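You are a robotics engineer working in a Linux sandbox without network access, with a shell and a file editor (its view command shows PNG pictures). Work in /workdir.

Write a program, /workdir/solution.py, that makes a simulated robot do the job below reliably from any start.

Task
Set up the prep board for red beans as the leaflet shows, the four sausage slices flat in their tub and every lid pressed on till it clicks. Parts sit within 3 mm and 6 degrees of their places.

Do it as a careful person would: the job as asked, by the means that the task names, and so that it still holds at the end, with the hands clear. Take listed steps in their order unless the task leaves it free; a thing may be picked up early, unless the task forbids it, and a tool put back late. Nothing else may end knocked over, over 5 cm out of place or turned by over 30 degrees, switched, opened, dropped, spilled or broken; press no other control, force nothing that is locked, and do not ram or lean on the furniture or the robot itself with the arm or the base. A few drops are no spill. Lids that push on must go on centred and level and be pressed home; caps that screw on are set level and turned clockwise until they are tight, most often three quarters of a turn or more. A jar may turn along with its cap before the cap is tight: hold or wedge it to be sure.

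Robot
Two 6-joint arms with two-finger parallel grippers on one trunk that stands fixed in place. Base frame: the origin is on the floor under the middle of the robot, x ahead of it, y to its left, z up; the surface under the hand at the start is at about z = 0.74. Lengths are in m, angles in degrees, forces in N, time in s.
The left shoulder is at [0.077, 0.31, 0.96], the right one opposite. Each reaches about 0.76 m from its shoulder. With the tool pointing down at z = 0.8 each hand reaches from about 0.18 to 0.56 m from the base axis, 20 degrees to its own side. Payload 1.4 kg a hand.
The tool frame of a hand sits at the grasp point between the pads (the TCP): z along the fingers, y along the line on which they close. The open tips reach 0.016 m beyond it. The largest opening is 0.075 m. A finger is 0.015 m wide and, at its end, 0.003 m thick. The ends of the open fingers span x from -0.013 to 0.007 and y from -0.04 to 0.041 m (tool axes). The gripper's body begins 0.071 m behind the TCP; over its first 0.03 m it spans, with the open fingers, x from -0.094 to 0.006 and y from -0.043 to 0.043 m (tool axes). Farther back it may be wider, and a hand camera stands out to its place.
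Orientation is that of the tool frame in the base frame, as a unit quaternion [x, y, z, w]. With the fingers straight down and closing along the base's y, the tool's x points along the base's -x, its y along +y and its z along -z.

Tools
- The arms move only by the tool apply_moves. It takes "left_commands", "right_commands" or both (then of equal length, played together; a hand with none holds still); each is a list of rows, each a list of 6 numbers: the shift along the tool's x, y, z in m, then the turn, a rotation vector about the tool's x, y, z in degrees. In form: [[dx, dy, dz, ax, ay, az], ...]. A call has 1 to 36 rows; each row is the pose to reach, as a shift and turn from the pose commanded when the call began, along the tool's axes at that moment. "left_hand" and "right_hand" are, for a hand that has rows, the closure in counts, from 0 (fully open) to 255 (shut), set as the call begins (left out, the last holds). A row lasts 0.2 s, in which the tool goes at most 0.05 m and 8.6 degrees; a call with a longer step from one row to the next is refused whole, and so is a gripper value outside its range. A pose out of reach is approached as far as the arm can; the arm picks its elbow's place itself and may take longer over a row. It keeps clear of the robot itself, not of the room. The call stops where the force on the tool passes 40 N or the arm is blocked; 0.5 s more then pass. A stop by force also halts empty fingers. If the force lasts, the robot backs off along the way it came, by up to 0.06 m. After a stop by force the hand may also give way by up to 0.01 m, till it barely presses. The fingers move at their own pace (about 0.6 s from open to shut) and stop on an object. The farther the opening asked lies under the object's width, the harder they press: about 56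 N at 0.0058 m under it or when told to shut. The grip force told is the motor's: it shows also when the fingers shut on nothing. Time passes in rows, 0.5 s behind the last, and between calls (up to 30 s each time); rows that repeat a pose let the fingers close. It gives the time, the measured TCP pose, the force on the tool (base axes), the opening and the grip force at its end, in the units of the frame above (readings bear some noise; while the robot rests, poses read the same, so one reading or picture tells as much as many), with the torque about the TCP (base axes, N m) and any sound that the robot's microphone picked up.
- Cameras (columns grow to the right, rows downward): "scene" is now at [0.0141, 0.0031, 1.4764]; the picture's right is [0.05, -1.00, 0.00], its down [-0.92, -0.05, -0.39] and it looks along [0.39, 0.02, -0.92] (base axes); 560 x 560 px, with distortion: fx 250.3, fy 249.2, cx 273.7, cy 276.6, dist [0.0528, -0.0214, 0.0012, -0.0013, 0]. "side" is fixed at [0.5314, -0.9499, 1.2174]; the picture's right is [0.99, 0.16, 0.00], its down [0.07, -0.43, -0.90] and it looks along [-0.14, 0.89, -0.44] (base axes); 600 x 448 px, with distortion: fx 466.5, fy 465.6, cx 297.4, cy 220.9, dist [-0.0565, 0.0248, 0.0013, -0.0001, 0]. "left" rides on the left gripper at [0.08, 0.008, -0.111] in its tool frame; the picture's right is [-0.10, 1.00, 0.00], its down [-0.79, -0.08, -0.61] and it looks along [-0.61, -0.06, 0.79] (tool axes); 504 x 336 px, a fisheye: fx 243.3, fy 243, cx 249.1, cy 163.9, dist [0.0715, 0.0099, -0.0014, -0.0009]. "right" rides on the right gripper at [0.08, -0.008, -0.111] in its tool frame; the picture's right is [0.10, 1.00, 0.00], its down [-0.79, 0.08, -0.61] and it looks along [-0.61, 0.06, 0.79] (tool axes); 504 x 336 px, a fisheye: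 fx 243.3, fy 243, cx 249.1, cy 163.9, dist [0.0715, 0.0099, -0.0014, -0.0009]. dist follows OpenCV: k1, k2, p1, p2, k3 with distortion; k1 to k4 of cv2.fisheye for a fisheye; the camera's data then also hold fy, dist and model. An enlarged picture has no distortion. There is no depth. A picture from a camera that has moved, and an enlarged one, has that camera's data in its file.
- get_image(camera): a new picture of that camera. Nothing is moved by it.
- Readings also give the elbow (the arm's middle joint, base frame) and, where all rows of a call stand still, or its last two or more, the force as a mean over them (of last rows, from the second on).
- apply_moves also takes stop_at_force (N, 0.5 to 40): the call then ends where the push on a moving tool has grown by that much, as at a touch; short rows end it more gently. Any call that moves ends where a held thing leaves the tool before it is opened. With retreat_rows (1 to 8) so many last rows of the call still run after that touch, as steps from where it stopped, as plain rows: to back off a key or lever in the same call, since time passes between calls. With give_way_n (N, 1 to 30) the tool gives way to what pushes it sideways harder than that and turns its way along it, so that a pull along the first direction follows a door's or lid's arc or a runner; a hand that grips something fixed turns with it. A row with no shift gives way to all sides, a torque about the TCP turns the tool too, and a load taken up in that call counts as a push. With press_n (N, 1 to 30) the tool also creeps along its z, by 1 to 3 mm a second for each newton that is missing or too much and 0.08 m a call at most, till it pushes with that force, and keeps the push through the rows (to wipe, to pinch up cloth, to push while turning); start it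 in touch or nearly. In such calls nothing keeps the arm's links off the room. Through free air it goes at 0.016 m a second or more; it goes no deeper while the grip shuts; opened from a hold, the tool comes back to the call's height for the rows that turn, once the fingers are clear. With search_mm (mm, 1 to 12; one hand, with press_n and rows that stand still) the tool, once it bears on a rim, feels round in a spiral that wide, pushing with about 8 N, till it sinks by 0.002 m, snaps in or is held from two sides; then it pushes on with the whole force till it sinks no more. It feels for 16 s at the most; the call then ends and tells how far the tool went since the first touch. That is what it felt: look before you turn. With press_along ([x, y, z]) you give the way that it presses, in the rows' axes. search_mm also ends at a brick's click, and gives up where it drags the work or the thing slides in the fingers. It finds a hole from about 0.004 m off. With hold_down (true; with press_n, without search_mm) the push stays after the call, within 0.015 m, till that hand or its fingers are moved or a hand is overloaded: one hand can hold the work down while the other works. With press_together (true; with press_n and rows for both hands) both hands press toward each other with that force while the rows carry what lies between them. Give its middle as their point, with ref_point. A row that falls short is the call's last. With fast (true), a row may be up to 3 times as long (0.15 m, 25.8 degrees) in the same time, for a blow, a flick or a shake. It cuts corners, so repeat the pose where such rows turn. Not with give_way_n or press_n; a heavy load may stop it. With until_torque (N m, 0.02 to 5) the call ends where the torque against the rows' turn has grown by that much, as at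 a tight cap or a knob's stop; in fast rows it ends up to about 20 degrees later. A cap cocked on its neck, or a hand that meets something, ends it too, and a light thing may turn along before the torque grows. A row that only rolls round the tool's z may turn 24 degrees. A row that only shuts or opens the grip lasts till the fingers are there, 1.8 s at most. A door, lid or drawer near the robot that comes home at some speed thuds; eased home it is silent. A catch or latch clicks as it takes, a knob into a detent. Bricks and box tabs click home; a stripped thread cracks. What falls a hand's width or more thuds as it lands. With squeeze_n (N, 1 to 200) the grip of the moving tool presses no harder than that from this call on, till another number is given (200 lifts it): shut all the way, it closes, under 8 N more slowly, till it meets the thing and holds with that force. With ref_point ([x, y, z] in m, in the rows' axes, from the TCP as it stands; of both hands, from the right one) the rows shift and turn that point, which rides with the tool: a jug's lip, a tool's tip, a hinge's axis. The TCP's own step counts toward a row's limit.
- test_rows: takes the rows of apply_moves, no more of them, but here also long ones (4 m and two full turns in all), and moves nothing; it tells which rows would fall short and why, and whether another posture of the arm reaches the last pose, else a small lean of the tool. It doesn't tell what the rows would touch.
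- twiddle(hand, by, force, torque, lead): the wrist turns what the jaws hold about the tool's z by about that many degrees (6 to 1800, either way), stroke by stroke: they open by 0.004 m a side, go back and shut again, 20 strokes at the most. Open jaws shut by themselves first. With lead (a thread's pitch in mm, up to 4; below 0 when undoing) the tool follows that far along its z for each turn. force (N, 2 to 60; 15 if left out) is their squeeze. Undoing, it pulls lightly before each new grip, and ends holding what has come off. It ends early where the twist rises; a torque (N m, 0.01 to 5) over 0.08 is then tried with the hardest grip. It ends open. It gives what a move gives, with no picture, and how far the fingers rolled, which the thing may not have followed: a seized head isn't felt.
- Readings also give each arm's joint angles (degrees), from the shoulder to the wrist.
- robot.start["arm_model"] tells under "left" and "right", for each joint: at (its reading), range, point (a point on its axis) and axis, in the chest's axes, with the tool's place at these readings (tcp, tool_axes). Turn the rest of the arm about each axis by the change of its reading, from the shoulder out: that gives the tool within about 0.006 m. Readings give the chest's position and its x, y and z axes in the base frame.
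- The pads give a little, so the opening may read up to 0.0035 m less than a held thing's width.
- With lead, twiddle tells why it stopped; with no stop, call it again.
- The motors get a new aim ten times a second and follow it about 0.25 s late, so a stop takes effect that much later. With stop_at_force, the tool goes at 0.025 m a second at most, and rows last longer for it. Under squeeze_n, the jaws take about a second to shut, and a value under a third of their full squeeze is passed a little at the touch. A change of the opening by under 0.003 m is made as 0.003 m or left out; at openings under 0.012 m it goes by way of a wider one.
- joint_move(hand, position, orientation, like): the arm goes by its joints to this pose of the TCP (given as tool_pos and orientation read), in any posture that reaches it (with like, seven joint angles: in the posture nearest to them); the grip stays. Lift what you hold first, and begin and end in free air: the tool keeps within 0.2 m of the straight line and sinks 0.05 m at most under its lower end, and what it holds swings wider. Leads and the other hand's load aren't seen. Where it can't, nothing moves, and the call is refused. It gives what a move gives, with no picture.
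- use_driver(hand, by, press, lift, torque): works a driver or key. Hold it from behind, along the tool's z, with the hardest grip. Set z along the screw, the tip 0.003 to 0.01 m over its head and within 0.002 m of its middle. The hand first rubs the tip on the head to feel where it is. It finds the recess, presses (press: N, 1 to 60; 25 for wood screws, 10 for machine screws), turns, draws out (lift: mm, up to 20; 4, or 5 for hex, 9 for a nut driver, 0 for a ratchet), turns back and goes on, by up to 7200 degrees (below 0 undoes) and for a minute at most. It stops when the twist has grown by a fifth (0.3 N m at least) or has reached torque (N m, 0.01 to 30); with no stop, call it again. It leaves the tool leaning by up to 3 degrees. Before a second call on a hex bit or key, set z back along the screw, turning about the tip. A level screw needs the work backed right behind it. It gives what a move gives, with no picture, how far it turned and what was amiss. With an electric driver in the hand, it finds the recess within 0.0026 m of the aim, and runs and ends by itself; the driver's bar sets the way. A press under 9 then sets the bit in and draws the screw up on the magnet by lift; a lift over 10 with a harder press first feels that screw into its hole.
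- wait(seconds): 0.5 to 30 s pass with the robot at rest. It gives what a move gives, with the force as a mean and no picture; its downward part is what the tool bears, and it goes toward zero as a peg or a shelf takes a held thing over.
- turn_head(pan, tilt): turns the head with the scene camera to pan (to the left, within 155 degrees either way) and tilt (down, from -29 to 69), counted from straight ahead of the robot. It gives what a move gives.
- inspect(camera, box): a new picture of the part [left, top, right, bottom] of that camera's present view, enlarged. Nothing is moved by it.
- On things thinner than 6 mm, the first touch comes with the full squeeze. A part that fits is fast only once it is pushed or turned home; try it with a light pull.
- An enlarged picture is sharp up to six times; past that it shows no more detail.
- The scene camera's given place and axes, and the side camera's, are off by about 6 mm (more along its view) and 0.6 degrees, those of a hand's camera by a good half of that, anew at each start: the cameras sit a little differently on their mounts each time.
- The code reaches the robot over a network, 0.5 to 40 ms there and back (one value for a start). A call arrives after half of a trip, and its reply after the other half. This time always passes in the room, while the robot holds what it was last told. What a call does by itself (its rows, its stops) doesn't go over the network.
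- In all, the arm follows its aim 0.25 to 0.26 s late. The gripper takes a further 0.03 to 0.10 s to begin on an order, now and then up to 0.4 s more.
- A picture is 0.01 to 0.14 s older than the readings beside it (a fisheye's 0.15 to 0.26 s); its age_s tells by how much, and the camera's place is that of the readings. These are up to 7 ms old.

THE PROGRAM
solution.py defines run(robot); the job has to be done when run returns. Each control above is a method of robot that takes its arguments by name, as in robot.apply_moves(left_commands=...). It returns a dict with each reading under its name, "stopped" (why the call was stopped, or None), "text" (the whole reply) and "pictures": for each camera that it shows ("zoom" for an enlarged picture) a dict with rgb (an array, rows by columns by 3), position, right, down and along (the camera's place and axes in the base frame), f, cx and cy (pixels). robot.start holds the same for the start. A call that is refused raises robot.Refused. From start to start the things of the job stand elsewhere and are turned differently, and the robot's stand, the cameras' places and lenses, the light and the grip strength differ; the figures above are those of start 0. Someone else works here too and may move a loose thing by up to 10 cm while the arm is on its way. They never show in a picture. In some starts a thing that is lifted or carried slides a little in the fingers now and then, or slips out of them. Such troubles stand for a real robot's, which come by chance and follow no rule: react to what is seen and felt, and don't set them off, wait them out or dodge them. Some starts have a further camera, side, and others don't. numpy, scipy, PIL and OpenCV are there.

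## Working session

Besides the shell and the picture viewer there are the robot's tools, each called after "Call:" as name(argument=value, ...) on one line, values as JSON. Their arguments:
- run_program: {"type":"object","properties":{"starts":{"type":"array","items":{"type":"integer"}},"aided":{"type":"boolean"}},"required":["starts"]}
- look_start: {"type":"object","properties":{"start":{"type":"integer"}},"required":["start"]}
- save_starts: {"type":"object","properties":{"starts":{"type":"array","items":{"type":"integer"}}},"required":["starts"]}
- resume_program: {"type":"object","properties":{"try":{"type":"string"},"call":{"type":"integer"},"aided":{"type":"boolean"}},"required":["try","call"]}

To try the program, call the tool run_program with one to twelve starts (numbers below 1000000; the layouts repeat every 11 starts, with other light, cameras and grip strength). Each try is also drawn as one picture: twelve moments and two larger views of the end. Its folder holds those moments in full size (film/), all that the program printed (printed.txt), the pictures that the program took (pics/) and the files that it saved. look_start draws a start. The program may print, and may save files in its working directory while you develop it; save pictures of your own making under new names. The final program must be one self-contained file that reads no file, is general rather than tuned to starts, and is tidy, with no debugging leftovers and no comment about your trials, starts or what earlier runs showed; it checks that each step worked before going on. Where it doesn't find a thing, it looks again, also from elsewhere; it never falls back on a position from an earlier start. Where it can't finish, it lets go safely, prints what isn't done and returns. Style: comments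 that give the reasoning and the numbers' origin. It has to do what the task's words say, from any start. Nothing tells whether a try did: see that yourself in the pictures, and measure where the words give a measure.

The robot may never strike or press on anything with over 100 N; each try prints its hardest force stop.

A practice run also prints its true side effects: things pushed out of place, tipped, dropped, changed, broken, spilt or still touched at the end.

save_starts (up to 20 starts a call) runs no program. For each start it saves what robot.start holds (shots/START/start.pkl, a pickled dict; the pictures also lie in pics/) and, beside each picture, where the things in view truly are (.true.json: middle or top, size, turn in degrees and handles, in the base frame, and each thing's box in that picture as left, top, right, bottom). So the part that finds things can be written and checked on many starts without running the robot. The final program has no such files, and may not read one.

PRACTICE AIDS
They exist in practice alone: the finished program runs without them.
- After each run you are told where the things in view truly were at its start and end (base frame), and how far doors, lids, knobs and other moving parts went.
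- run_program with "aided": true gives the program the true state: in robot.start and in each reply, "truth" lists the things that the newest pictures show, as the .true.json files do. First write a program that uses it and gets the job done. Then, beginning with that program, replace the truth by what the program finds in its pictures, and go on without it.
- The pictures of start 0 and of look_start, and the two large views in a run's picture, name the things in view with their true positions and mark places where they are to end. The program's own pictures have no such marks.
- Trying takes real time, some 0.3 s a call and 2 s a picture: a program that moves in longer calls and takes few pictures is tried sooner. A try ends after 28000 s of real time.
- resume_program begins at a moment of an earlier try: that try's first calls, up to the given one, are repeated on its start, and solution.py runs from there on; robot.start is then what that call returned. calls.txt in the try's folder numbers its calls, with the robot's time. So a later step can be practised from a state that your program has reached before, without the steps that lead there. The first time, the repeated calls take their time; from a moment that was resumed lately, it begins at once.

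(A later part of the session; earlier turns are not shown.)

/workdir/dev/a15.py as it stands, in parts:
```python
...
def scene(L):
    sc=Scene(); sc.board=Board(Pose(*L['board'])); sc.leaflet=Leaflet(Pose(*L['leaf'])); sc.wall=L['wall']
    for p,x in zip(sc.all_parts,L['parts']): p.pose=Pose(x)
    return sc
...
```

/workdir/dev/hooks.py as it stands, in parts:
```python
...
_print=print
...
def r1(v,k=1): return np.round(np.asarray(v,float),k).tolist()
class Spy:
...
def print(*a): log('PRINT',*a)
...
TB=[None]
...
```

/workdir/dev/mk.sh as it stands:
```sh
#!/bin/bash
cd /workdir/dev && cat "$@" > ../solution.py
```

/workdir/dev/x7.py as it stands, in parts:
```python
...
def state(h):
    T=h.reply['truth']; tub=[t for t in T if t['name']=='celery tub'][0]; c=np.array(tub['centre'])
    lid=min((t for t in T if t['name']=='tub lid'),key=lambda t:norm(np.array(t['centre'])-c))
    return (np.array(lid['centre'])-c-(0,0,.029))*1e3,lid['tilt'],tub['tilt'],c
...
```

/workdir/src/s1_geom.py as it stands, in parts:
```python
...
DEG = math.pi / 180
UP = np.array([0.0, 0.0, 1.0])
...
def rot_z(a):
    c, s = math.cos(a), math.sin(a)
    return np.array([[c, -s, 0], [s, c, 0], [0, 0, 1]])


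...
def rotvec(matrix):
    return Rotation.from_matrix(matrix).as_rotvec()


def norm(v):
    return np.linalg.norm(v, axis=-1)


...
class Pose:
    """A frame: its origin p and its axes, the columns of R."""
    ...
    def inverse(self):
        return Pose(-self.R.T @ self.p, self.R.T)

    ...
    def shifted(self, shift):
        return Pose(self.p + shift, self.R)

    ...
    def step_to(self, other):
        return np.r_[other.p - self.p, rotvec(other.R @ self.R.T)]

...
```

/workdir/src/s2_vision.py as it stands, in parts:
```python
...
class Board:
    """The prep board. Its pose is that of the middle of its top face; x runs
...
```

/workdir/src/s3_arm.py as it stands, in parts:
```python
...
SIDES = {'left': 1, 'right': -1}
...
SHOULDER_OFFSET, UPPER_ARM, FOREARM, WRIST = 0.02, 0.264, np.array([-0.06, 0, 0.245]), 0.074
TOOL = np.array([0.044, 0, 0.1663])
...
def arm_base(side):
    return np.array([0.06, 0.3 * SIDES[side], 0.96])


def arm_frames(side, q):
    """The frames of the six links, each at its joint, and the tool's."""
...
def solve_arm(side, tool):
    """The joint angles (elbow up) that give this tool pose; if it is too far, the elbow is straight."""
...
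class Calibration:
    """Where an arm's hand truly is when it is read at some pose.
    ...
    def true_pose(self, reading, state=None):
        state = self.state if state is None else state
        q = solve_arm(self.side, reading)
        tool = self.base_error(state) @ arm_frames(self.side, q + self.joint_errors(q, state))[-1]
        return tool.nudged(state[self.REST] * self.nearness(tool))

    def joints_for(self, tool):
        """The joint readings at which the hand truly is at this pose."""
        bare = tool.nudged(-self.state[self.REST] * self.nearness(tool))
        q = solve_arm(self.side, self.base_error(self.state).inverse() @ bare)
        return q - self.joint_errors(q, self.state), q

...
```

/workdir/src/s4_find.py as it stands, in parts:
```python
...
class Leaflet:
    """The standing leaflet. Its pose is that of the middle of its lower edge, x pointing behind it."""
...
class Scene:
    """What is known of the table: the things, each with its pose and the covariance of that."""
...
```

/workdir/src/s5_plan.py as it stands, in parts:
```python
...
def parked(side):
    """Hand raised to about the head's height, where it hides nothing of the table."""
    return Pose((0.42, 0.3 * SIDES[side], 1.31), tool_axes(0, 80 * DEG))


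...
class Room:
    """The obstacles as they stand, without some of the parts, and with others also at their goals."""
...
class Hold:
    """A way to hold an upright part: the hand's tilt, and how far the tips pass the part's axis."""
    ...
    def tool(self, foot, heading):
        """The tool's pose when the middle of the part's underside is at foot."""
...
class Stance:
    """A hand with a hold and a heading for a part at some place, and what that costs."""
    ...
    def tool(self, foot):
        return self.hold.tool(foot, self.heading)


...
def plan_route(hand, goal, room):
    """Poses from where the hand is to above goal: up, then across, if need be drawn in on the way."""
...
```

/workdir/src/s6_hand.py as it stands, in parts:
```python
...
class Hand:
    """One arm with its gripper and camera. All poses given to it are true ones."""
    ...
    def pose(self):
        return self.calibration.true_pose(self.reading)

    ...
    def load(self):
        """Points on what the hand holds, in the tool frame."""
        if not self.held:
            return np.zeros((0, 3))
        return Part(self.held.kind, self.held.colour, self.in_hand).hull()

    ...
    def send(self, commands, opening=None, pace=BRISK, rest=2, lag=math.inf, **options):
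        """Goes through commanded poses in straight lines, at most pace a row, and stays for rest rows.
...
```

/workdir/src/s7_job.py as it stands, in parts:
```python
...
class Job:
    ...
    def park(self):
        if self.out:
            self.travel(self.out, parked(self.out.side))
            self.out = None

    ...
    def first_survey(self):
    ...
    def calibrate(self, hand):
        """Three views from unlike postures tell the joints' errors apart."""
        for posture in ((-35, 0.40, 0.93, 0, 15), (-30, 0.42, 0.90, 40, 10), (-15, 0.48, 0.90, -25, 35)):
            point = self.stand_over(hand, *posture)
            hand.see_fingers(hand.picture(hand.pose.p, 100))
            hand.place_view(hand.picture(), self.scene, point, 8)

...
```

```bash
cd /workdir/dev; cat > x8.py <<'E'
import pickle
np.set_printoptions(precision=3,suppress=True,linewidth=200)
def run(robot):
    s=robot.start
    h=Hand(robot,'left')
    if h.opening<0.06 and h.opening>0.04:
        print(s['left_joint angles'])
        for dz in (0.06,0.075,0.08,0.085,0.09,0.095,0.10,0.11):
            r=robot.test_rows(left_commands=[[0,0,-dz,0,0,0]])
            print(dz,np.degrees(solve_arm('left',h.reading@Pose((0,0,-dz)))),{k:v for k,v in r.items() if k!='pictures'})
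        return
    h=Hand(robot,'right')
    st=pickle.load(open('/workdir/dev/st11.pkl','rb'))
E
./mk.sh ../src/s*.py x8.py; grep -n -A30 '^.305. PRINT' ../runs/023_start11/log.txt | cut -c1-200 | head -50; grep -c . ../runs/023_start11/calls.txt; sed -n 285,289p ../runs/023_start11/calls.txt
```

```text
405:[305] PRINT Trouble: the right hand stopped in row 26 (right hand): the arm was blocked.
406-[306]   r send n=16 t=566.7 {'pace': 0.035, 'lag': 0.022, 'rest': 5} op=None z=1.3112 err=[1.5, -0.8, 1.3, 0.2, 0.6, -0.1] F=[0.5, -0.3, 1.2] w=0.0748 g=0.0 
407-[310] SURVEY 17 missing []
408-[310] TAKE green lid right tilt 24 bite 1 rel 0 at [ 0.6426 -0.4367  0.74  ] r=0.598 cost 0.4
409-[311] PRINT Trouble: the right hand stopped in row 25 (right hand): the arm was blocked.
410-[312]   r send n=16 t=581.5 {'pace': 0.035, 'lag': 0.022, 'rest': 5} op=None z=1.3130 err=[-1.8, -1.0, 3.2, 0.2, -0.1, -0.1] F=[0.3, -0.1, 1.0] w=0.0748 g=0.0 
411-[316] SURVEY 17 missing []
412-[316] TAKE green lid right tilt 24 bite 1 rel 0 at [ 0.6426 -0.4367  0.74  ] r=0.598 cost 0.4
413-[317] PRINT Trouble: the right hand stopped in row 27 (right hand): the arm was blocked.
414-[318]   r send n=16 t=596.5 {'pace': 0.035, 'lag': 0.022, 'rest': 5} op=None z=1.3155 err=[-5.7, 1.4, 5.8, 0.0, -1.5, -0.1] F=[0.4, -0.2, 0.6] w=0.0748 g=0.1 
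415-[322] SURVEY 17 missing []
416-[322] TAKE green lid right tilt 24 bite 1 rel 0 at [ 0.6426 -0.4367  0.74  ] r=0.598 cost 0.4
417-[323] PRINT Trouble: the right hand stopped in row 32 (right hand): the arm was blocked.
418-[324]   r send n=16 t=612.6 {'pace': 0.035, 'lag': 0.022, 'rest': 5} op=None z=1.3127 err=[-3.8, 1.4, 3.0, -0.0, -1.3, -0.1] F=[0.1, -0.2, 0.6] w=0.0748 g=0.1 
419-[328] SURVEY 17 missing []
420-[328] TAKE green lid right tilt 24 bite 1 rel 0 at [ 0.6426 -0.4367  0.74  ] r=0.598 cost 0.4
421-[329] PRINT Trouble: the right hand stopped in row 29 (right hand): the arm was blocked.
422-[330]   r send n=16 t=627.8 {'pace': 0.035, 'lag': 0.022, 'rest': 5} op=None z=1.3150 err=[-4.7, 1.4, 5.3, -0.0, -0.8, 0.2] F=[0.2, -0.3, 1.0] w=0.0748 g=0.1 
423-[334] SURVEY 17 missing []
424-[334] TAKE green lid right tilt 24 bite 1 rel 0 at [ 0.6426 -0.4367  0.74  ] r=0.598 cost 0.4
425-[335] PRINT Trouble: the right hand stopped in row 32 (right hand): the arm was blocked.
426-[336]   r send n=16 t=643.4 {'pace': 0.035, 'lag': 0.022, 'rest': 5} op=None z=1.3111 err=[1.7, -1.5, 1.2, 0.2, 1.3, -0.1] F=[0.1, -0.3, 0.6] w=0.0748 g=0.1 
427-[340] SURVEY 17 missing []
428-[340] TAKE green lid right tilt 24 bite 1 rel 0 at [ 0.6426 -0.4367  0.74  ] r=0.598 cost 0.4
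429-[341] PRINT Trouble: the right hand stopped in row 24 (right hand): the arm was blocked.
430-[342]   r send n=16 t=657.7 {'pace': 0.035, 'lag': 0.022, 'rest': 5} op=None z=1.3137 err=[1.4, -1.1, 3.9, 0.1, 0.2, -0.0] F=[0.3, -0.3, 0.8] w=0.0748 g=0.0 
431-[346] SURVEY 17 missing []
432-[346] TAKE green lid right tilt 24 bite 1 rel 0 at [ 0.6426 -0.4367  0.74  ] r=0.598 cost 0.4
433-[347] PRINT Trouble: the right hand stopped in row 26 (right hand): the arm was blocked.
434-[348] PRINT Trouble: the right hand stopped in row 5 (right hand): the force on the tool passed its limit at 40 N (the readings are from after the stop).
435-[349] PRINT Trouble: the right hand stopped in row 4 (right hand): the force on the tool passed its limit at 40 N (the readings are from after the stop).
368
285 506.6 s apply_moves
286 511.4 s apply_moves
287 517.4 s apply_moves
288 523.0 s apply_moves
289 523.0 s get_image
```

Call:
resume_program(try="023_start16", call=65)

```text
start 16: the program ran to its end; ended at 114 s after 8 calls; force stops 0; side effects: pb onion tub is still touched; picture: runs/024_start16/film.png
truly, at the start (base frame, m): prep board middle [0.453, 0.022, 0.751], turned 37.0 degrees; celery tub middle [0.663, 0.318, 0.77], turned 38.0 degrees; pepper tub middle [0.561, 0.249, 0.77], turned -141.0 degrees; onion tub middle [0.538, 0.357, 0.77], turned -160.0 degrees; sausage tub middle [0.472, 0.273, 0.77], turned -167.0 degrees; cajun seasoning jar middle [0.398, 0.339, 0.768], turned 22.0 degrees; black pepper jar middle [0.446, 0.475, 0.768], turned 69.0 degrees; bouillon jar middle [0.742, 0.253, 0.768], turned 134.0 degrees; thyme jar middle [0.368, 0.256, 0.768], turned -134.0 degrees; thick sausage slice middle [0.613, -0.198, 0.746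], turned 172.0 degrees; thick sausage slice middle [0.519, -0.42, 0.746], turned -109.0 degrees; thick sausage slice middle [0.51, -0.263, 0.751], turned 134.0 degrees; thick sausage slice middle [0.299, -0.291, 0.746], turned 102.0 degrees; tub lid middle [0.692, -0.366, 0.747], turned -21.0 degrees; tub lid middle [0.528, -0.546, 0.747], turned 9.0 degrees; tub lid middle [0.419, -0.481, 0.747], turned 50.0 degrees
truly, at the end (base frame, m): prep board middle [0.453, 0.022, 0.751], turned 37.0 degrees; celery tub middle [0.663, 0.318, 0.77], turned 38.0 degrees; pepper tub middle [0.561, 0.249, 0.77], turned -141.0 degrees; onion tub middle [0.54, 0.357, 0.77], turned -161.0 degrees; sausage tub middle [0.523, 0.128, 0.778], turned 126.0 degrees; cajun seasoning jar middle [0.398, 0.339, 0.768], turned 22.0 degrees; black pepper jar middle [0.446, 0.475, 0.768], turned 69.0 degrees; bouillon jar middle [0.742, 0.253, 0.768], turned 134.0 degrees; thyme jar middle [0.368, 0.256, 0.768], turned -134.0 degrees; thick sausage slice middle [0.613, -0.198, 0.746], turned 172.0 degrees; thick sausage slice middle [0.519, -0.42, 0.746], turned -109.0 degrees; thick sausage slice middle [0.51, -0.263, 0.751], turned 134.0 degrees; thick sausage slice middle [0.299, -0.291, 0.746], turned 102.0 degrees; tub lid middle [0.692, -0.366, 0.747], turned -21.0 degrees; tub lid middle [0.528, -0.546, 0.747], turned 9.0 degrees; tub lid middle [0.419, -0.481, 0.747], turned 50.0 degrees
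[-10.7, 61.6, 0.0, 52.5, 59.8, 90.0, 41.2]
0.06 [ 10.656  57.156  47.438  69.343   0.006 -41.243] {'stopped': None, 'text': 'every row is in reach', 'every row is in reach': ''}
0.075 [ 10.656  56.581  45.129  72.228   0.006 -41.243] {'stopped': None, 'text': 'every row is in reach', 'every row is in reach': ''}
0.08 [ 10.656  56.452  44.24   73.245   0.006 -41.243] {'stopped': None, 'text': 'every row is in reach', 'every row is in reach': ''}
0.085 [ 10.656  56.358  43.284  74.295   0.006 -41.243] {'stopped': None, 'text': 'every row is in reach', 'every row is in reach': ''}
0.09 [ 10.656  56.304  42.253  75.381   0.006 -41.243] {'stopped': None, 'text': 'every row is in reach', 'every row is in reach': ''}
0.095 [ 10.656  56.292  41.14   76.505   0.006 -41.242] {'stopped': None, 'text': 'every row is in reach', 'every row is in reach': ''}
0.1 [ 10.656  56.327  39.936  77.674   0.006 -41.242] {'stopped': None, 'text': 'every row is in reach', 'every row is in reach': ''}
0.11 [ 10.657  56.57   37.194  80.174   0.006 -41.242] {'stopped': None, 'text': 'every row is in reach', 'every row is in reach': ''}
```

```bash
cd /workdir/dev; cat > x8.py <<'E'
import pickle
np.set_printoptions(precision=3,suppress=True,linewidth=200)
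def run(robot):
    s=robot.start
    h=Hand(robot,'left')
    print(s['left_joint angles'])
    def t(target):
        step=h.reading.inverse()@target
        r=robot.test_rows(left_commands=[[*step.p,*np.degrees(rotvec(step.R))]])
        return r['text'][:230]
    for dz in (0.08,0.085,0.09,0.095,0.10,0.105,0.11):
        T=h.reading.shifted(UP*dz)
        print(dz,np.degrees(solve_arm('left',T)),t(T))
    q0=solve_arm('left',h.reading)
    # limits of elbow and wrist alone
    for j,vals,base in ((2,(30,26,22,18,15),(10,60,40,50,0,0)),(3,(80,83,85,86,87,88),(10,40,60,50,0,0)),(4,(80,83,85,86,87,88),(10,40,60,50,0,0)),(5,(108,112,115,117),(10,40,60,50,0,0))):
        for v in vals:
            q=np.array(base,float); q[j]=v
            T=arm_frames('left',q*DEG)[-1]
            print(j,v,t(T)[:60])
E
./mk.sh ../src/s*.py x8.py
```

```text
(no output)
```

Call:
resume_program(try="023_start16", call=65)

```text
start 16: the program ran to its end; ended at 114 s after 28 calls; force stops 0; side effects: pb onion tub is still touched; picture: runs/025_start16/film.png
truly, at the start (base frame, m): prep board middle [0.453, 0.022, 0.751], turned 37.0 degrees; celery tub middle [0.663, 0.318, 0.77], turned 38.0 degrees; pepper tub middle [0.561, 0.249, 0.77], turned -141.0 degrees; onion tub middle [0.538, 0.357, 0.77], turned -160.0 degrees; sausage tub middle [0.472, 0.273, 0.77], turned -167.0 degrees; cajun seasoning jar middle [0.398, 0.339, 0.768], turned 22.0 degrees; black pepper jar middle [0.446, 0.475, 0.768], turned 69.0 degrees; bouillon jar middle [0.742, 0.253, 0.768], turned 134.0 degrees; thyme jar middle [0.368, 0.256, 0.768], turned -134.0 degrees; thick sausage slice middle [0.613, -0.198, 0.746], turned 172.0 degrees; thick sausage slice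 middle [0.519, -0.42, 0.746], turned -109.0 degrees; thick sausage slice middle [0.51, -0.263, 0.751], turned 134.0 degrees; thick sausage slice middle [0.299, -0.291, 0.746], turned 102.0 degrees; tub lid middle [0.692, -0.366, 0.747], turned -21.0 degrees; tub lid middle [0.528, -0.546, 0.747], turned 9.0 degrees; tub lid middle [0.419, -0.481, 0.747], turned 50.0 degrees
truly, at the end (base frame, m): prep board middle [0.453, 0.022, 0.751], turned 37.0 degrees; celery tub middle [0.663, 0.318, 0.77], turned 38.0 degrees; pepper tub middle [0.561, 0.249, 0.77], turned -141.0 degrees; onion tub middle [0.54, 0.357, 0.77], turned -161.0 degrees; sausage tub middle [0.523, 0.128, 0.778], turned 126.0 degrees; cajun seasoning jar middle [0.398, 0.339, 0.768], turned 22.0 degrees; black pepper jar middle [0.446, 0.475, 0.768], turned 69.0 degrees; bouillon jar middle [0.742, 0.253, 0.768], turned 134.0 degrees; thyme jar middle [0.368, 0.256, 0.768], turned -134.0 degrees; thick sausage slice middle [0.613, -0.198, 0.746], turned 172.0 degrees; thick sausage slice middle [0.519, -0.42, 0.746], turned -109.0 degrees; thick sausage slice middle [0.51, -0.263, 0.751], turned 134.0 degrees; thick sausage slice middle [0.299, -0.291, 0.746], turned 102.0 degrees; tub lid middle [0.692, -0.366, 0.747], turned -21.0 degrees; tub lid middle [0.528, -0.546, 0.747], turned 9.0 degrees; tub lid middle [0.419, -0.481, 0.747], turned 50.0 degrees
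[-10.7, 61.6, 0.0, 52.5, 59.8, 90.0, 41.2]
0.08 [ 10.655  60.561  36.348  77.028   0.006 -41.244] every row is in reach
0.085 [ 10.655  60.95   34.454  78.533   0.006 -41.244] every row is in reach
0.09 [ 10.655  61.466  32.31   80.162   0.006 -41.244] every row is in reach
0.095 [ 10.655  62.155  29.817  81.966   0.006 -41.244] every row is in reach
0.1 [ 10.655  63.115  26.776  84.046   0.006 -41.244] every row is in reach
0.105 [ 10.655  64.611  22.646  86.68    0.006 -41.244] every row is in reach
0.11 [ 10.655  68.435  13.761  91.742   0.006 -41.244] every row is in reach
2 30 every row is in reach
2 26 every row is in reach
2 22 every row is in reach
2 18 every row is in reach
2 15 every row is in reach
3 80 every row is in reach
3 83 every row is in reach
3 85 every row is in reach
3 86 every row is in reach
3 87 every row is in reach
3 88 every row is in reach
4 80 every row is in reach
4 83 every row is in reach
4 85 every row is in reach
4 86 every row is in reach
4 87 every row is in reach
4 88 every row is in reach
5 108 every row is in reach
5 112 every row is in reach
5 115 every row is in reach
5 117 every row is in reach
```

```bash
cd /workdir/dev; python3 - <<'E'
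from lib import *
import pickle
np.set_printoptions(precision=3,suppress=True,linewidth=200)
def views(d):
    out=[]
    with open(f'/workdir/runs/{d}/views.pkl','rb') as f:
        while True:
            try: out.append(pickle.load(f))
            except EOFError: return out
V=views('023_start16'); v=V[-1]; print(v['n'])
c=Calibration('left'); c.state,c.doubt=v['cal'][:2]; c.last_view=Pose(*v['cal'][2:])
print(np.degrees(c.state[:6]),c.state[6:10],c.state[10:])
R=pickle.load(open('/workdir/runs/023_start16/rec.pkl','rb'))
r=[x for x in R if x[0]==63][0]
T=c.true_pose(Pose(r[4],r[5]))
for dz in (0,.04,.07,.08,.09,.092,.095,.1):
    rd,tr=c.joints_for(T.shifted(UP*dz)); P=arm_frames('left',rd)[-1]
    print(dz,np.degrees(rd),np.degrees(tr),P.p)
V=views('023_start11'); v=[v for v in V if v['side']=='right' and v['n']<287][-1]; print(v['n'])
c=Calibration('right'); c.state,c.doubt=v['cal'][:2]; c.last_view=Pose(*v['cal'][2:])
print(np.degrees(c.state[:6]),c.state[6:10],c.state[10:])
class H: side='right'; calibration=c; load=np.zeros((0,3)); held=None; pose=parked('right')
sc=Scene(); sc.board=Board(Pose(*v['board'][:2])); sc.wall=v['wall']; sc.leaflet=Leaflet(Pose(*v['leaflet']))
for p,s in zip(sc.all_parts,v['parts']):
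    if s: p.pose=Pose(*s[:2])
lid=sc.lids[1]; print(lid.pose.p)
st=Stance(H,Hold(lid,24*DEG,0.003*math.sin(24*DEG)),lid.pose.p,Room(sc,[lid]),0.075)
route=plan_route(H,st.tool(lid.pose.p),Room(sc))
for P in route:
    rd,tr=c.joints_for(P); print(P.p,np.degrees(rd),np.degrees(tr))
E
```

```text
60
[ 2.26   1.082  1.01   4.103 -0.294  5.613] [0.    0.001 0.006 0.001] [ 0.019 -0.005  0.008  0.003 -0.01  -0.001 -0.001  0.001 -0.004 -0.    -0.001]
0 [ 10.719  61.06   53.617  59.27    0.239 -41.089] [ 12.98   62.312  54.825  63.361  -0.056 -35.475] [0.548 0.362 0.798]
0.04 [ 10.722  58.855  48.652  66.434   0.23  -41.089] [ 12.982  60.107  49.864  70.525  -0.065 -35.476] [0.547 0.362 0.838]
0.07 [ 10.725  58.354  42.778  72.808   0.231 -41.085] [ 12.985  59.606  43.992  76.899  -0.063 -35.472] [0.546 0.362 0.868]
0.08 [ 10.726  58.506  40.215  75.219   0.233 -41.083] [ 12.987  59.758  41.429  79.31   -0.061 -35.47 ] [0.546 0.362 0.878]
0.09 [ 10.728  58.887  37.209  77.845   0.236 -41.081] [ 12.988  60.139  38.422  81.936  -0.059 -35.468] [0.545 0.362 0.888]
0.092 [ 10.728  58.998  36.541  78.403   0.236 -41.081] [ 12.988  60.25   37.754  82.494  -0.058 -35.467] [0.545 0.362 0.89 ]
0.095 [ 10.729  59.19   35.488  79.264   0.237 -41.08 ] [ 12.989  60.442  36.7    83.356  -0.057 -35.467] [0.545 0.362 0.893]
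0.1 [ 10.729  59.589  33.576  80.778   0.239 -41.079] [ 12.99   60.841  34.787  84.87   -0.055 -35.465] [0.545 0.362 0.898]
269
[ 0.179  1.942 -2.575  7.421  0.189  2.213] [-0.     0.001  0.016  0.   ] [ 0.027 -0.001 -0.005 -0.016 -0.015  0.001 -0.002  0.     0.001  0.     0.001]
[ 0.643 -0.437  0.74 ]
[ 0.42 -0.3   1.31] [ -2.103 -19.362  75.742  35.903  -2.246  -1.664] [ -1.924 -17.43   73.551  44.736  -2.057   0.549]
[ 0.435 -0.305  1.281] [ -2.738 -18.464  80.125  34.135  -2.089  -1.756] [ -2.559 -16.534  77.957  42.947  -1.9     0.457]
[ 0.45  -0.311  1.252] [ -3.404 -16.96   83.795  32.482  -1.957  -1.836] [ -3.224 -15.032  81.647  41.268  -1.768   0.377]
[ 0.465 -0.317  1.224] [ -4.093 -14.868  86.784  30.931  -1.845  -1.907] [ -3.913 -12.942  84.652  39.687  -1.656   0.305]
[ 0.479 -0.324  1.195] [ -4.8   -12.203  89.093  29.494  -1.749  -1.972] [ -4.621 -10.279  86.975  38.213  -1.56    0.241]
[ 0.494 -0.331  1.166] [-5.524 -8.975 90.706 28.2   -1.665 -2.031] [-5.345 -7.053 88.597 36.878 -1.476  0.182]
[ 0.508 -0.339  1.137] [-6.26  -5.199 91.589 27.094 -1.59  -2.086] [-6.081 -3.279 89.487 35.726 -1.401  0.127]
[ 0.522 -0.347  1.109] [-7.007 -0.893 91.699 26.24  -1.524 -2.138] [-6.828  1.024 89.601 34.821 -1.335  0.075]
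[ 0.537 -0.355  1.08 ] [-7.764  3.923 90.983 25.71  -1.464 -2.187] [-7.584  5.837 88.885 34.236 -1.275  0.026]
[ 0.551 -0.364  1.051] [-8.528  9.228 89.373 25.589 -1.409 -2.234] [-8.349 11.14  87.273 34.057 -1.22  -0.021]
[ 0.564 -0.373  1.022] [-9.299 15.009 86.788 25.975 -1.357 -2.279] [-9.12  16.918 84.684 34.38  -1.168 -0.067]
[ 0.578 -0.383  0.993] [-10.076  21.269  83.117  26.974  -1.309  -2.323] [-9.897 23.174 81.007 35.312 -1.12  -0.11 ]
[ 0.592 -0.393  0.965] [-10.858  28.041  78.191  28.717  -1.263  -2.366] [-10.679  29.943  76.075  36.986  -1.074  -0.153]
[ 0.605 -0.403  0.936] [-11.644  35.423  71.735  31.385  -1.218  -2.407] [-11.465  37.322  69.612  39.581  -1.029  -0.194]
[ 0.618 -0.414  0.907] [-12.435  43.65   63.209  35.281  -1.174  -2.447] [-12.256  45.546  61.08   43.4    -0.985  -0.234]
[ 0.631 -0.425  0.878] [-13.229  53.352  51.283  41.104  -1.131  -2.485] [-13.05   55.245  49.147  49.144  -0.942  -0.272]
[ 0.644 -0.437  0.849] [-14.026  67.962  28.918  52.463  -1.088  -2.522] [-13.847  69.852  26.772  60.423  -0.899  -0.31 ]
```

```bash
cd /workdir/dev; cat > x8.py <<'E'
import pickle
np.set_printoptions(precision=4,suppress=True,linewidth=200)
def run(robot):
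    s=robot.start
    h=Hand(robot,'left')
    R0=h.reading
    def go(T,**k):
        try: h.send([T],**k)
        except Trouble as e: print(e)
        r=h.reply
        print(np.degrees(solve_arm('left',T)).round(1),r['left_joint angles'],(T.step_to(h.reading)*[1e3,1e3,1e3,57,57,57]).round(1),h.force,[l[:200] for l in r['text'].split('\n') if l.split(':')[0].strip() not in r])
    for dz in (0.04,0.06,0.07,0.08,0.085,0.09,0.095,0.1,0.04):
        go(R0.shifted(np.array([-0.03,0,1])*dz))
    h.send([R0.shifted(np.array([-0.03,0,1])*0.092)],rest=0); print(h.reply['text'])
    h.send([]); print(h.reply['left_joint angles'])
E
./mk.sh ../src/s*.py x8.py
```

```text
(no output)
```

Call:
resume_program(try="023_start16", call=65)

```text
start 16: the program ran to its end; ended at 126 s after 11 calls; force stops 0; side effects: pb onion tub is still touched; picture: runs/026_start16/film.png
truly, at the start (base frame, m): prep board middle [0.453, 0.022, 0.751], turned 37.0 degrees; celery tub middle [0.663, 0.318, 0.77], turned 38.0 degrees; pepper tub middle [0.561, 0.249, 0.77], turned -141.0 degrees; onion tub middle [0.538, 0.357, 0.77], turned -160.0 degrees; sausage tub middle [0.472, 0.273, 0.77], turned -167.0 degrees; cajun seasoning jar middle [0.398, 0.339, 0.768], turned 22.0 degrees; black pepper jar middle [0.446, 0.475, 0.768], turned 69.0 degrees; bouillon jar middle [0.742, 0.253, 0.768], turned 134.0 degrees; thyme jar middle [0.368, 0.256, 0.768], turned -134.0 degrees; thick sausage slice middle [0.613, -0.198, 0.746], turned 172.0 degrees; thick sausage slice middle [0.519, -0.42, 0.746], turned -109.0 degrees; thick sausage slice middle [0.51, -0.263, 0.751], turned 134.0 degrees; thick sausage slice middle [0.299, -0.291, 0.746], turned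 102.0 degrees; tub lid middle [0.692, -0.366, 0.747], turned -21.0 degrees; tub lid middle [0.528, -0.546, 0.747], turned 9.0 degrees; tub lid middle [0.419, -0.481, 0.747], turned 50.0 degrees
truly, at the end (base frame, m): prep board middle [0.453, 0.022, 0.751], turned 37.0 degrees; celery tub middle [0.663, 0.318, 0.77], turned 38.0 degrees; pepper tub middle [0.561, 0.249, 0.77], turned -141.0 degrees; onion tub middle [0.552, 0.359, 0.856], turned -160.0 degrees; sausage tub middle [0.523, 0.128, 0.778], turned 126.0 degrees; cajun seasoning jar middle [0.398, 0.339, 0.768], turned 22.0 degrees; black pepper jar middle [0.446, 0.475, 0.768], turned 69.0 degrees; bouillon jar middle [0.742, 0.253, 0.768], turned 134.0 degrees; thyme jar middle [0.368, 0.256, 0.768], turned -134.0 degrees; thick sausage slice middle [0.613, -0.198, 0.746], turned 172.0 degrees; thick sausage slice middle [0.519, -0.42, 0.746], turned -109.0 degrees; thick sausage slice middle [0.51, -0.263, 0.751], turned 134.0 degrees; thick sausage slice middle [0.299, -0.291, 0.746], turned 102.0 degrees; tub lid middle [0.692, -0.366, 0.747], turned -21.0 degrees; tub lid middle [0.528, -0.546, 0.747], turned 9.0 degrees; tub lid middle [0.419, -0.481, 0.747], turned 50.0 degrees
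[ 10.7  59.4  47.6  66.9   0.  -41.2] [-10.7, 59.8, 0.0, 47.3, 66.8, 90.0, 41.2] [ 0.7 -0.2 -1.8  0.   0.   0. ] [-1.07  0.11 -1.19] []
[ 10.7  59.   43.8  71.1   0.  -41.2] [-10.7, 59.2, 0.0, 43.3, 71.2, 90.0, 41.2] [ 1.4 -0.1  0.9  0.1 -0.1 -0.1] [-3.04 -0.46 -0.66] []
[ 10.7  59.1  41.5  73.4   0.  -41.2] [-10.8, 59.3, 0.0, 41.1, 73.5, 90.0, 41.2] [ 0.8  0.9 -0.2  0.   0.   0. ] [-2.04 -0.45 -0.98] []
[ 10.7  59.3  38.8  75.9   0.  -41.2] [-10.9, 59.4, 0.0, 38.3, 74.4, 90.0, 41.2] [ 7.9  2.7  1.4  0.4 -1.8  0.2] [-3.78 -1.17 -1.62] []
[ 10.7  59.5  37.2  77.2   0.  -41.2] [-10.8, 59.6, 0.0, 36.9, 73.9, 90.0, 41.2] [14.6  4.   0.5  0.7 -3.3  0.1] [-4.15 -0.83 -1.51] []
[ 10.7  59.8  35.5  78.6   0.  -41.2] [-10.8, 60.3, 0.0, 34.9, 73.1, 90.0, 41.2] [24.8  5.1 -0.6  1.1 -5.6  0.1] [-2.06 -0.65 -1.7 ] []
[ 10.7  60.2  33.6  80.2   0.  -41.2] [-10.8, 60.6, 0.0, 32.7, 72.0, 90.0, 41.2] [36.1  8.1  1.9  1.5 -8.4  0.1] [-4.57 -1.14 -2.43] []
[ 10.7  60.8  31.4  81.8   0.  -41.2] [-10.8, 61.3, 0.0, 30.6, 70.5, 90.0, 41.2] [ 48.7  10.3   2.1   2.1 -11.2   0.2] [-6.16 -1.17 -3.41] []
[ 10.7  59.4  47.6  66.9   0.  -41.2] [-10.8, 60.2, 0.0, 47.5, 67.6, 90.0, 41.2] [-4.6  0.  -5.7 -0.3  1.4  0.1] [ 3.58  0.3  -1.53] []
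time: 125.0
left_tool_pos: [0.5624, 0.3662, 0.887]
left_orientation: [-0.436, 0.896, -0.023, 0.085]
left_contact_force: [-3.7, -1.1, -2.4]
left_ft_torque: [0.02, -0.22, 0.03]
left_width: 0.0533
left_grip_force: 11.4
left_joint angles: [-10.8, 59.1, 0.0, 36.9, 73.9, 90.0, 41.2]
left_elbow: [0.302, 0.346, 1.0951]
right_tool_pos: [0.4107, -0.3116, 1.312]
right_orientation: [-0.017, 0.76, -0.02, 0.649]
right_contact_force: [-0.1, -0.5, 0.3]
right_ft_torque: [-0.01, 0.0, 0.02]
right_width: 0.0749
right_grip_force: 0.0
right_joint angles: [-2.4, -16.7, 0.0, 74.8, 40.9, 88.1, -3.4]
right_elbow: [0.004, -0.298, 1.213]
left joints allow a turn about the tool's z of: [160.0, -70.0]
chest position: [-0.0002, -0.0, 0.96]
chest axes: [[1.0, 0.0, 0.0], [0.0, 1.0, 0.0], [0.0, 0.0, 1.0]]
head pan, tilt: [-0.1, 58.1]
[-10.8, 59.1, 0.0, 36.5, 73.9, 90.0, 41.2]
```

```bash
cd /workdir/dev; cat > x8.py <<'E'
import pickle
np.set_printoptions(precision=4,suppress=True,linewidth=200)
def run(robot):
    for side in ('left',):
        h=Hand(robot,side)
        def go(q):
            q=np.array(q,float)*DEG; a=solve_arm(side,h.command); n=max(1,math.ceil(np.abs(q-a).max()/(4*DEG)))
            msg=''
            try: h.send([arm_frames(side,a+(q-a)*(i+1)/n)[-1] for i in range(n)],rest=3)
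            except Trouble as e: msg=str(e)[-60:]
            r=h.reply; got=solve_arm(side,h.reading)
            return np.degrees(got-q).round(1)[1:4].tolist(),msg
        for q1,q5 in ((30,0),(50,0),(30,-40)):
            for q3 in (30,60,75,84):
                o=[]
                for q2 in (60,45,35,28,22,45):
                    d,m=go((-5,q1,q2,q3,0,q5)); o.append(f"{q2}:{d if max(map(abs,d))>1.2 else 'ok'}{m}")
                print(side,q1,q5,'wrist',q3,*o)
E
./mk.sh ../src/s*.py x8.py
```

```text
(no output)
```

Call:
run_program(starts=[16])

```text
start 16: the program ran to its end; ended at 141 s after 72 calls; force stops 10, the hardest at 40 N; side effects: none; picture: runs/027_start16/film.png
truly, at the start (base frame, m): prep board middle [0.453, 0.022, 0.751], turned 37.0 degrees; celery tub middle [0.663, 0.318, 0.77], turned 38.0 degrees; pepper tub middle [0.561, 0.249, 0.77], turned -141.0 degrees; onion tub middle [0.538, 0.357, 0.77], turned -160.0 degrees; sausage tub middle [0.472, 0.273, 0.77], turned -167.0 degrees; cajun seasoning jar middle [0.398, 0.339, 0.768], turned 22.0 degrees; black pepper jar middle [0.446, 0.475, 0.768], turned 69.0 degrees; bouillon jar middle [0.742, 0.253, 0.768], turned 134.0 degrees; thyme jar middle [0.368, 0.256, 0.768], turned -134.0 degrees; thick sausage slice middle [0.613, -0.198, 0.746], turned 172.0 degrees; thick sausage slice middle [0.519, -0.42, 0.746], turned -109.0 degrees; thick sausage slice middle [0.51, -0.263, 0.751], turned 134.0 degrees; thick sausage slice middle [0.299, -0.291, 0.746], turned 102.0 degrees; tub lid middle [0.692, -0.366, 0.747], turned -21.0 degrees; tub lid middle [0.528, -0.546, 0.747], turned 9.0 degrees; tub lid middle [0.419, -0.481, 0.747], turned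 50.0 degrees
truly, at the end (base frame, m): prep board middle [0.453, 0.022, 0.751], turned 37.0 degrees; celery tub middle [0.663, 0.318, 0.77], turned 38.0 degrees; pepper tub middle [0.561, 0.249, 0.77], turned -141.0 degrees; onion tub middle [0.538, 0.357, 0.77], turned -160.0 degrees; sausage tub middle [0.472, 0.273, 0.77], turned -167.0 degrees; cajun seasoning jar middle [0.398, 0.339, 0.768], turned 22.0 degrees; black pepper jar middle [0.446, 0.475, 0.768], turned 69.0 degrees; bouillon jar middle [0.742, 0.253, 0.768], turned 134.0 degrees; thyme jar middle [0.368, 0.256, 0.768], turned -134.0 degrees; thick sausage slice middle [0.613, -0.198, 0.746], turned 172.0 degrees; thick sausage slice middle [0.519, -0.42, 0.746], turned -109.0 degrees; thick sausage slice middle [0.51, -0.263, 0.751], turned 134.0 degrees; thick sausage slice middle [0.299, -0.291, 0.746], turned 102.0 degrees; tub lid middle [0.692, -0.366, 0.747], turned -21.0 degrees; tub lid middle [0.528, -0.546, 0.747], turned 9.0 degrees; tub lid middle [0.419, -0.481, 0.747], turned 50.0 degrees
left 30 0 wrist 30 60:ok 45:ok 35:[0.9, -1.8, 1.7] 28:[0.9, -1.3, 1.2] 22:[0.4, 5.1, 0.2]sed its limit at 40 N (the readings are from after the stop) 45:ok
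left 30 0 wrist 60 60:[0.8, -1.3, 0.4] 45:ok 35:[1.3, -3.2, 1.0] 28:[1.0, -1.7, 0.9] 22:[-0.9, 2.3, -0.8] 45:ok
left 30 0 wrist 75 60:ok 45:ok 35:ok 28:[1.6, -2.4, -0.6] 22:[-0.7, 3.5, -1.9] 45:[0.1, -1.3, 0.0]
left 30 0 wrist 84 60:[0.1, -0.2, -2.7] 45:[0.9, -1.8, -4.1] 35:[0.4, -1.4, -5.9] 28:[0.5, -1.3, -8.7] 22:[5.5, 4.9, -11.5]sed its limit at 40 N (the readings are from after the stop) 45:[-0.8, 0.7, -3.8]
left 50 0 wrist 30 60:[0.4, -1.9, 0.5] 45:ok 35:ok 28:[0.8, 2.4, 0.1]sed its limit at 40 N (the readings are from after the stop) 22:[-0.3, 9.5, -1.0]sed its limit at 40 N (the readings are from after the stop) 45:ok
left 50 0 wrist 60 60:ok 45:ok 35:[-0.8, 0.2, -1.3] 28:[-0.4, 3.6, -0.8]sed its limit at 40 N (the readings are from after the stop) 22:[-0.2, 8.3, -0.7]sed its limit at 40 N (the readings are from after the stop) 45:ok
left 50 0 wrist 75 60:ok 45:ok 35:ok 28:[-0.9, 1.8, -3.4] 22:[-2.1, 8.3, -5.2]sed its limit at 40 N (the readings are from after the stop) 45:ok
left 50 0 wrist 84 60:[-0.6, -0.1, -4.7] 45:[-0.8, 0.2, -6.4] 35:[-0.7, 0.2, -9.7] 28:[-0.6, 2.6, -13.0] 22:[-0.7, 9.0, -14.7]sed its limit at 40 N (the readings are from after the stop) 45:[-1.1, 1.0, -6.4]
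left 30 -40 wrist 30 60:[-0.1, -0.3, 1.5] 45:[0.5, -2.1, 2.0] 35:[0.7, -2.7, 2.2] 28:[3.0, -2.8, 3.8]sed its limit at 40 N (the readings are from after the stop) 22:[2.5, 4.8, 2.8]sed its limit at 40 N (the readings are from after the stop) 45:ok
left 30 -40 wrist 60 60:ok 45:ok 35:[-1.2, 1.9, -1.1] 28:ok 22:[-0.3, 2.6, -0.5] 45:ok
left 30 -40 wrist 75 60:ok 45:ok 35:[-0.6, 1.6, -0.9] 28:ok 22:[-0.5, 1.9, -1.0] 45:ok
left 30 -40 wrist 84 60:[0.1, -0.2, -2.5] 45:[-0.5, 0.6, -3.8] 35:[-0.4, 1.1, -5.3] 28:[-0.9, 1.4, -7.5] 22:[-0.8, 1.5, -8.8] 45:[-0.5, 0.3, -3.8]
```

```bash
cd /workdir/dev; cat >> lib.py <<'E'
def views(d):
    out=[]
    with open(f'/workdir/runs/{d}/views.pkl','rb') as f:
        while True:
            try: out.append(pickle.load(f))
            except EOFError: return out
E
python3 - <<'E'
from lib import *
np.set_printoptions(precision=1,suppress=True,linewidth=200)
for d in ('023_start16','023_start11','023_start12','023_start21','020_start0'):
  try: V=views(d)
  except Exception as e: print(d,e); continue
  b=[t for v in V for t in v['truth'] if t['name']=='prep board']
  if not b: continue
  b=b[0]; TB=Pose(np.array(b['centre'])+[0,0,.011],rot_z(b['yaw']*DEG))
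  for side in SIDES:
    v=[v for v in V if v['side']==side][-1]
    c=Calibration(side); c.state,c.doubt=v['cal'][:2]; c.last_view=Pose()
    M=TB@Pose(*v['board'][:2]).inverse()
    print(d,side,'offs',np.degrees(c.state[:6]),'base',c.state[10:13]*1e3,'head err at board',(TB.p-v['board'][0])*1e3)
    for q in ((0,30,45,70,0,0),(0,50,60,70,0,0),(0,50,35,70,0,0),(0,68,35,52,0,0),(0,80,35,10,0,0)):
        q=np.array(q)*DEG; R=arm_frames(side,q)[-1]; T=M@c.true_pose(R)
        qt=solve_arm(side,T); wc=lambda P:norm(P.p-P.R@TOOL-P.R[:,2]*WRIST-arm_base(side)-(0.02,0,0))
        print('   ',np.degrees(q[1:4]),'true',np.degrees(qt[1:4]),'d',round((wc(T)-wc(R))*1e3,1),'tcp err',(T.p-R.p)*1e3)
E
```

```text
023_start16 left offs [ 2.3  1.1  1.   4.1 -0.3  5.6] base [19.4 -5.2  8. ] head err at board [ -3.9 -11.4  -0. ]
    [30. 45. 70.] true [43.1 22.2 86. ] d 17.7 tcp err [  0.1   5.3 -10. ]
    [50. 60. 70.] true [56.5 48.5 80.9] d 17.9 tcp err [-5.2  4.5  3.7]
    [50. 35. 70.] true [61.8 13.8 85.6] d 19.2 tcp err [-2.8  6.8 -7.1]
    [68. 35. 52.] true [79.1 13.8 68.3] d 18.7 tcp err [-6.3  8.7 -8.3]
    [80. 35. 10.] true [90.7 13.8 27. ] d 17.3 tcp err [ -3.6  12.2 -21.3]
023_start16 right offs [ 0.9  0.2 -0.2  0.5  0.5  3.1] base [ 9.1  5.4 -0.1] head err at board [ -3.6 -12.4   0. ]
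    [30. 45. 70.] true [30.4 44.1 71. ] d 1.0 tcp err [-1.2  0.6 -0.2]
    [50. 60. 70.] true [50.3 59.2 70.8] d 1.5 tcp err [ 0.1 -0.1  1.2]
    [50. 35. 70.] true [50.7 33.5 71.2] d 1.2 tcp err [-1.   0.4  0.5]
    [68. 35. 52.] true [68.7 33.3 53.4] d 1.3 tcp err [-0.6  0.2  0.8]
    [80. 35. 10.] true [80.7 33.3 11.6] d 1.4 tcp err [-0.3  0.4 -0.4]
023_start11 left offs [ 0.7  0.6 -0.3  0.6  1.   2. ] base [ 4.5  2.5 -0.6] head err at board [-4.5 -2.2 -0. ]
    [30. 45. 70.] true [30.4 44.1 70.9] d 1.1 tcp err [-1.1  4.   0.4]
    [50. 60. 70.] true [50.4 59.  70.8] d 1.7 tcp err [0.4 4.1 1.4]
    [50. 35. 70.] true [50.7 33.4 71.2] d 1.2 tcp err [-0.7  4.3  0.8]
    [68. 35. 52.] true [68.8 33.1 53.4] d 1.5 tcp err [-0.2  4.7  0.9]
    [80. 35. 10.] true [80.8 33.  11.6] d 1.6 tcp err [ 0.1  5.2 -0.2]
023_start11 right offs [ 0.2  1.9 -2.6  7.4  0.2  2.2] base [26.7 -0.7 -4.8] head err at board [-4.4 -2.  -0. ]
    [30. 45. 70.] true [39.  30.5 82.6] d 13.5 tcp err [ -6.9   1.6 -13.7]
    [50. 60. 70.] true [58.  45.9 82.3] d 21.2 tcp err [-2.7 -1.6  2.9]
    [50. 35. 70.] true [61.9 13.8 86.3] d 16.7 tcp err [-7.7 -0.3 -9.4]
    [68. 35. 52.] true [79.3 13.8 68.9] d 20.0 tcp err [-7.6 -2.9 -9.9]
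    [80. 35. 10.] true [90.9 13.8 27.9] d 21.3 tcp err [ -3.   -4.3 -25.6]
023_start12 left offs [ 0.   0.1  0.8 -1.5  1.4  0.3] base [-12.1   2.1   3.7] head err at board [ 9.9  2.4 -0. ]
    [30. 45. 70.] true [29.5 45.  69.4] d 0.0 tcp err [1.1 0.3 5.6]
    [50. 60. 70.] true [48.8 61.4 68.5] d -2.6 tcp err [1.6 0.8 2.2]
    [50. 35. 70.] true [48.9 36.3 68.7] d -1.1 tcp err [1.6 0.9 4.4]
    [68. 35. 52.] true [66.2 37.9 49.8] d -2.5 tcp err [1.4 1.8 4.1]
    [80. 35. 10.] true [77.9 38.8  7.4] d -3.4 tcp err [-0.4  2.6  5.8]
023_start12 right offs [-0.4  0.2 -0.2  2.   0.2 -2.6] base [-3.3  1.4  0.7] head err at board [ 8.8  3.5 -0. ]
    [30. 45. 70.] true [34.1 37.8 75.4] d 7.7 tcp err [ 0.2 -1.2 -2.5]
    [50. 60. 70.] true [53.1 54.1 74.6] d 9.8 tcp err [ 2.4 -0.7  2.3]
    [50. 35. 70.] true [60.4 14.7 82.2] d 8.8 tcp err [ 0.4 -0.8 -1.6]
    [68. 35. 52.] true [78.6 13.8 65. ] d 9.6 tcp err [ 0.2 -0.3 -2.3]
    [80. 35. 10.] true [90.4 13.8 23.6] d 9.6 tcp err [ 1.   0.1 -8.4]
023_start21 left offs [ 0.5  1.1 -0.4 -0.8  1.4 -1.4] base [-3.3  2.9  5. ] head err at board [ 0.2  2.7 -0. ]
    [30. 45. 70.] true [30.2 43.9 70.6] d 1.3 tcp err [0.1 4.2 3.1]
    [50. 60. 70.] true [49.3 60.8 69.4] d -1.5 tcp err [-0.   4.2  1.7]
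    [50. 35. 70.] true [49.4 35.6 69.6] d -0.5 tcp err [-0.4  5.1  2.5]
    [68. 35. 52.] true [66.4 37.7 50.5] d -2.4 tcp err [-1.3  6.   2.4]
    [80. 35. 10.] true [77.9 38.9  8. ] d -3.5 tcp err [-2.9  7.5  2.7]
023_start21 right offs [-0.   0.3 -0.6 -2.6  1.5 -0.5] base [-15.6   3.8   2.3] head err at board [ 0.1  2.4 -0. ]
    [30. 45. 70.] true [25.8 50.5 66. ] d -7.2 tcp err [-4.2  1.8  9. ]
    [50. 60. 70.] true [46.1 66.  64.7] d -11.4 tcp err [-0.1  1.   1.9]
    [50. 35. 70.] true [43.9 45.1 63.2] d -10.3 tcp err [-2.8  1.6  7.1]
    [68. 35. 52.] true [61.4 47.  43.8] d -12.6 tcp err [-2.4  1.4  6.9]
    [80. 35. 10.] true [73.5 47.6  1.5] d -13.4 tcp err [-6.3  1.7 11. ]
020_start0 [Errno 2] No such file or directory: '/workdir/runs/020_start0/views.pkl'
```

```bash
cd /workdir/dev; cat > x8.py <<'E'
def run(robot):
    j=JOB[0]=Job(Spy(robot)); j.first_survey()
    for h in j.hands: j.calibrate(h)
    j.park()
    b=[t for t in KNOWN if t['name']=='prep board'][0]
    herr=np.array(b['centre'])+[0,0,.011]-j.scene.board.pose.p
    for h in j.hands:
        side=h.side
        def go(q):
            q=np.array(q,float)*DEG; a=solve_arm(side,h.command); n=max(1,math.ceil(np.abs(q-a).max()/(4*DEG)))
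            msg=''
            try: h.send([arm_frames(side,a+(q-a)*(i+1)/n)[-1] for i in range(n)],rest=3)
            except Trouble as e: msg='!'
            return np.degrees(solve_arm(side,h.reading)).round(1),msg,norm(h.force)
        a=-20*SIDES[side]
        w=[go((a,q1,q2,87,0,0))[0][3] for q1,q2 in ((10,75),(40,60),(40,45),(45,40))]
        e=[]
        for q2 in (44,38,34,30,26,22):
            q,m,f=go((a,52,q2,35,0,0)); e.append(f'{q2}:{q[2]:.0f}/{f:.0f}{m}')
            if m: break
        go((a,30,60,35,0,0)); go(np.degrees(solve_arm(side,parked(side))))
        c=h.calibration
        _print(side[0],r1(np.degrees(c.state[1:4])),r1((c.state[10:13]+herr)*1e3,0),'wrist',r1(w),*e)
E
./mk.sh ../src/s*.py hooks.py x8.py
```

```text
(no output)
```

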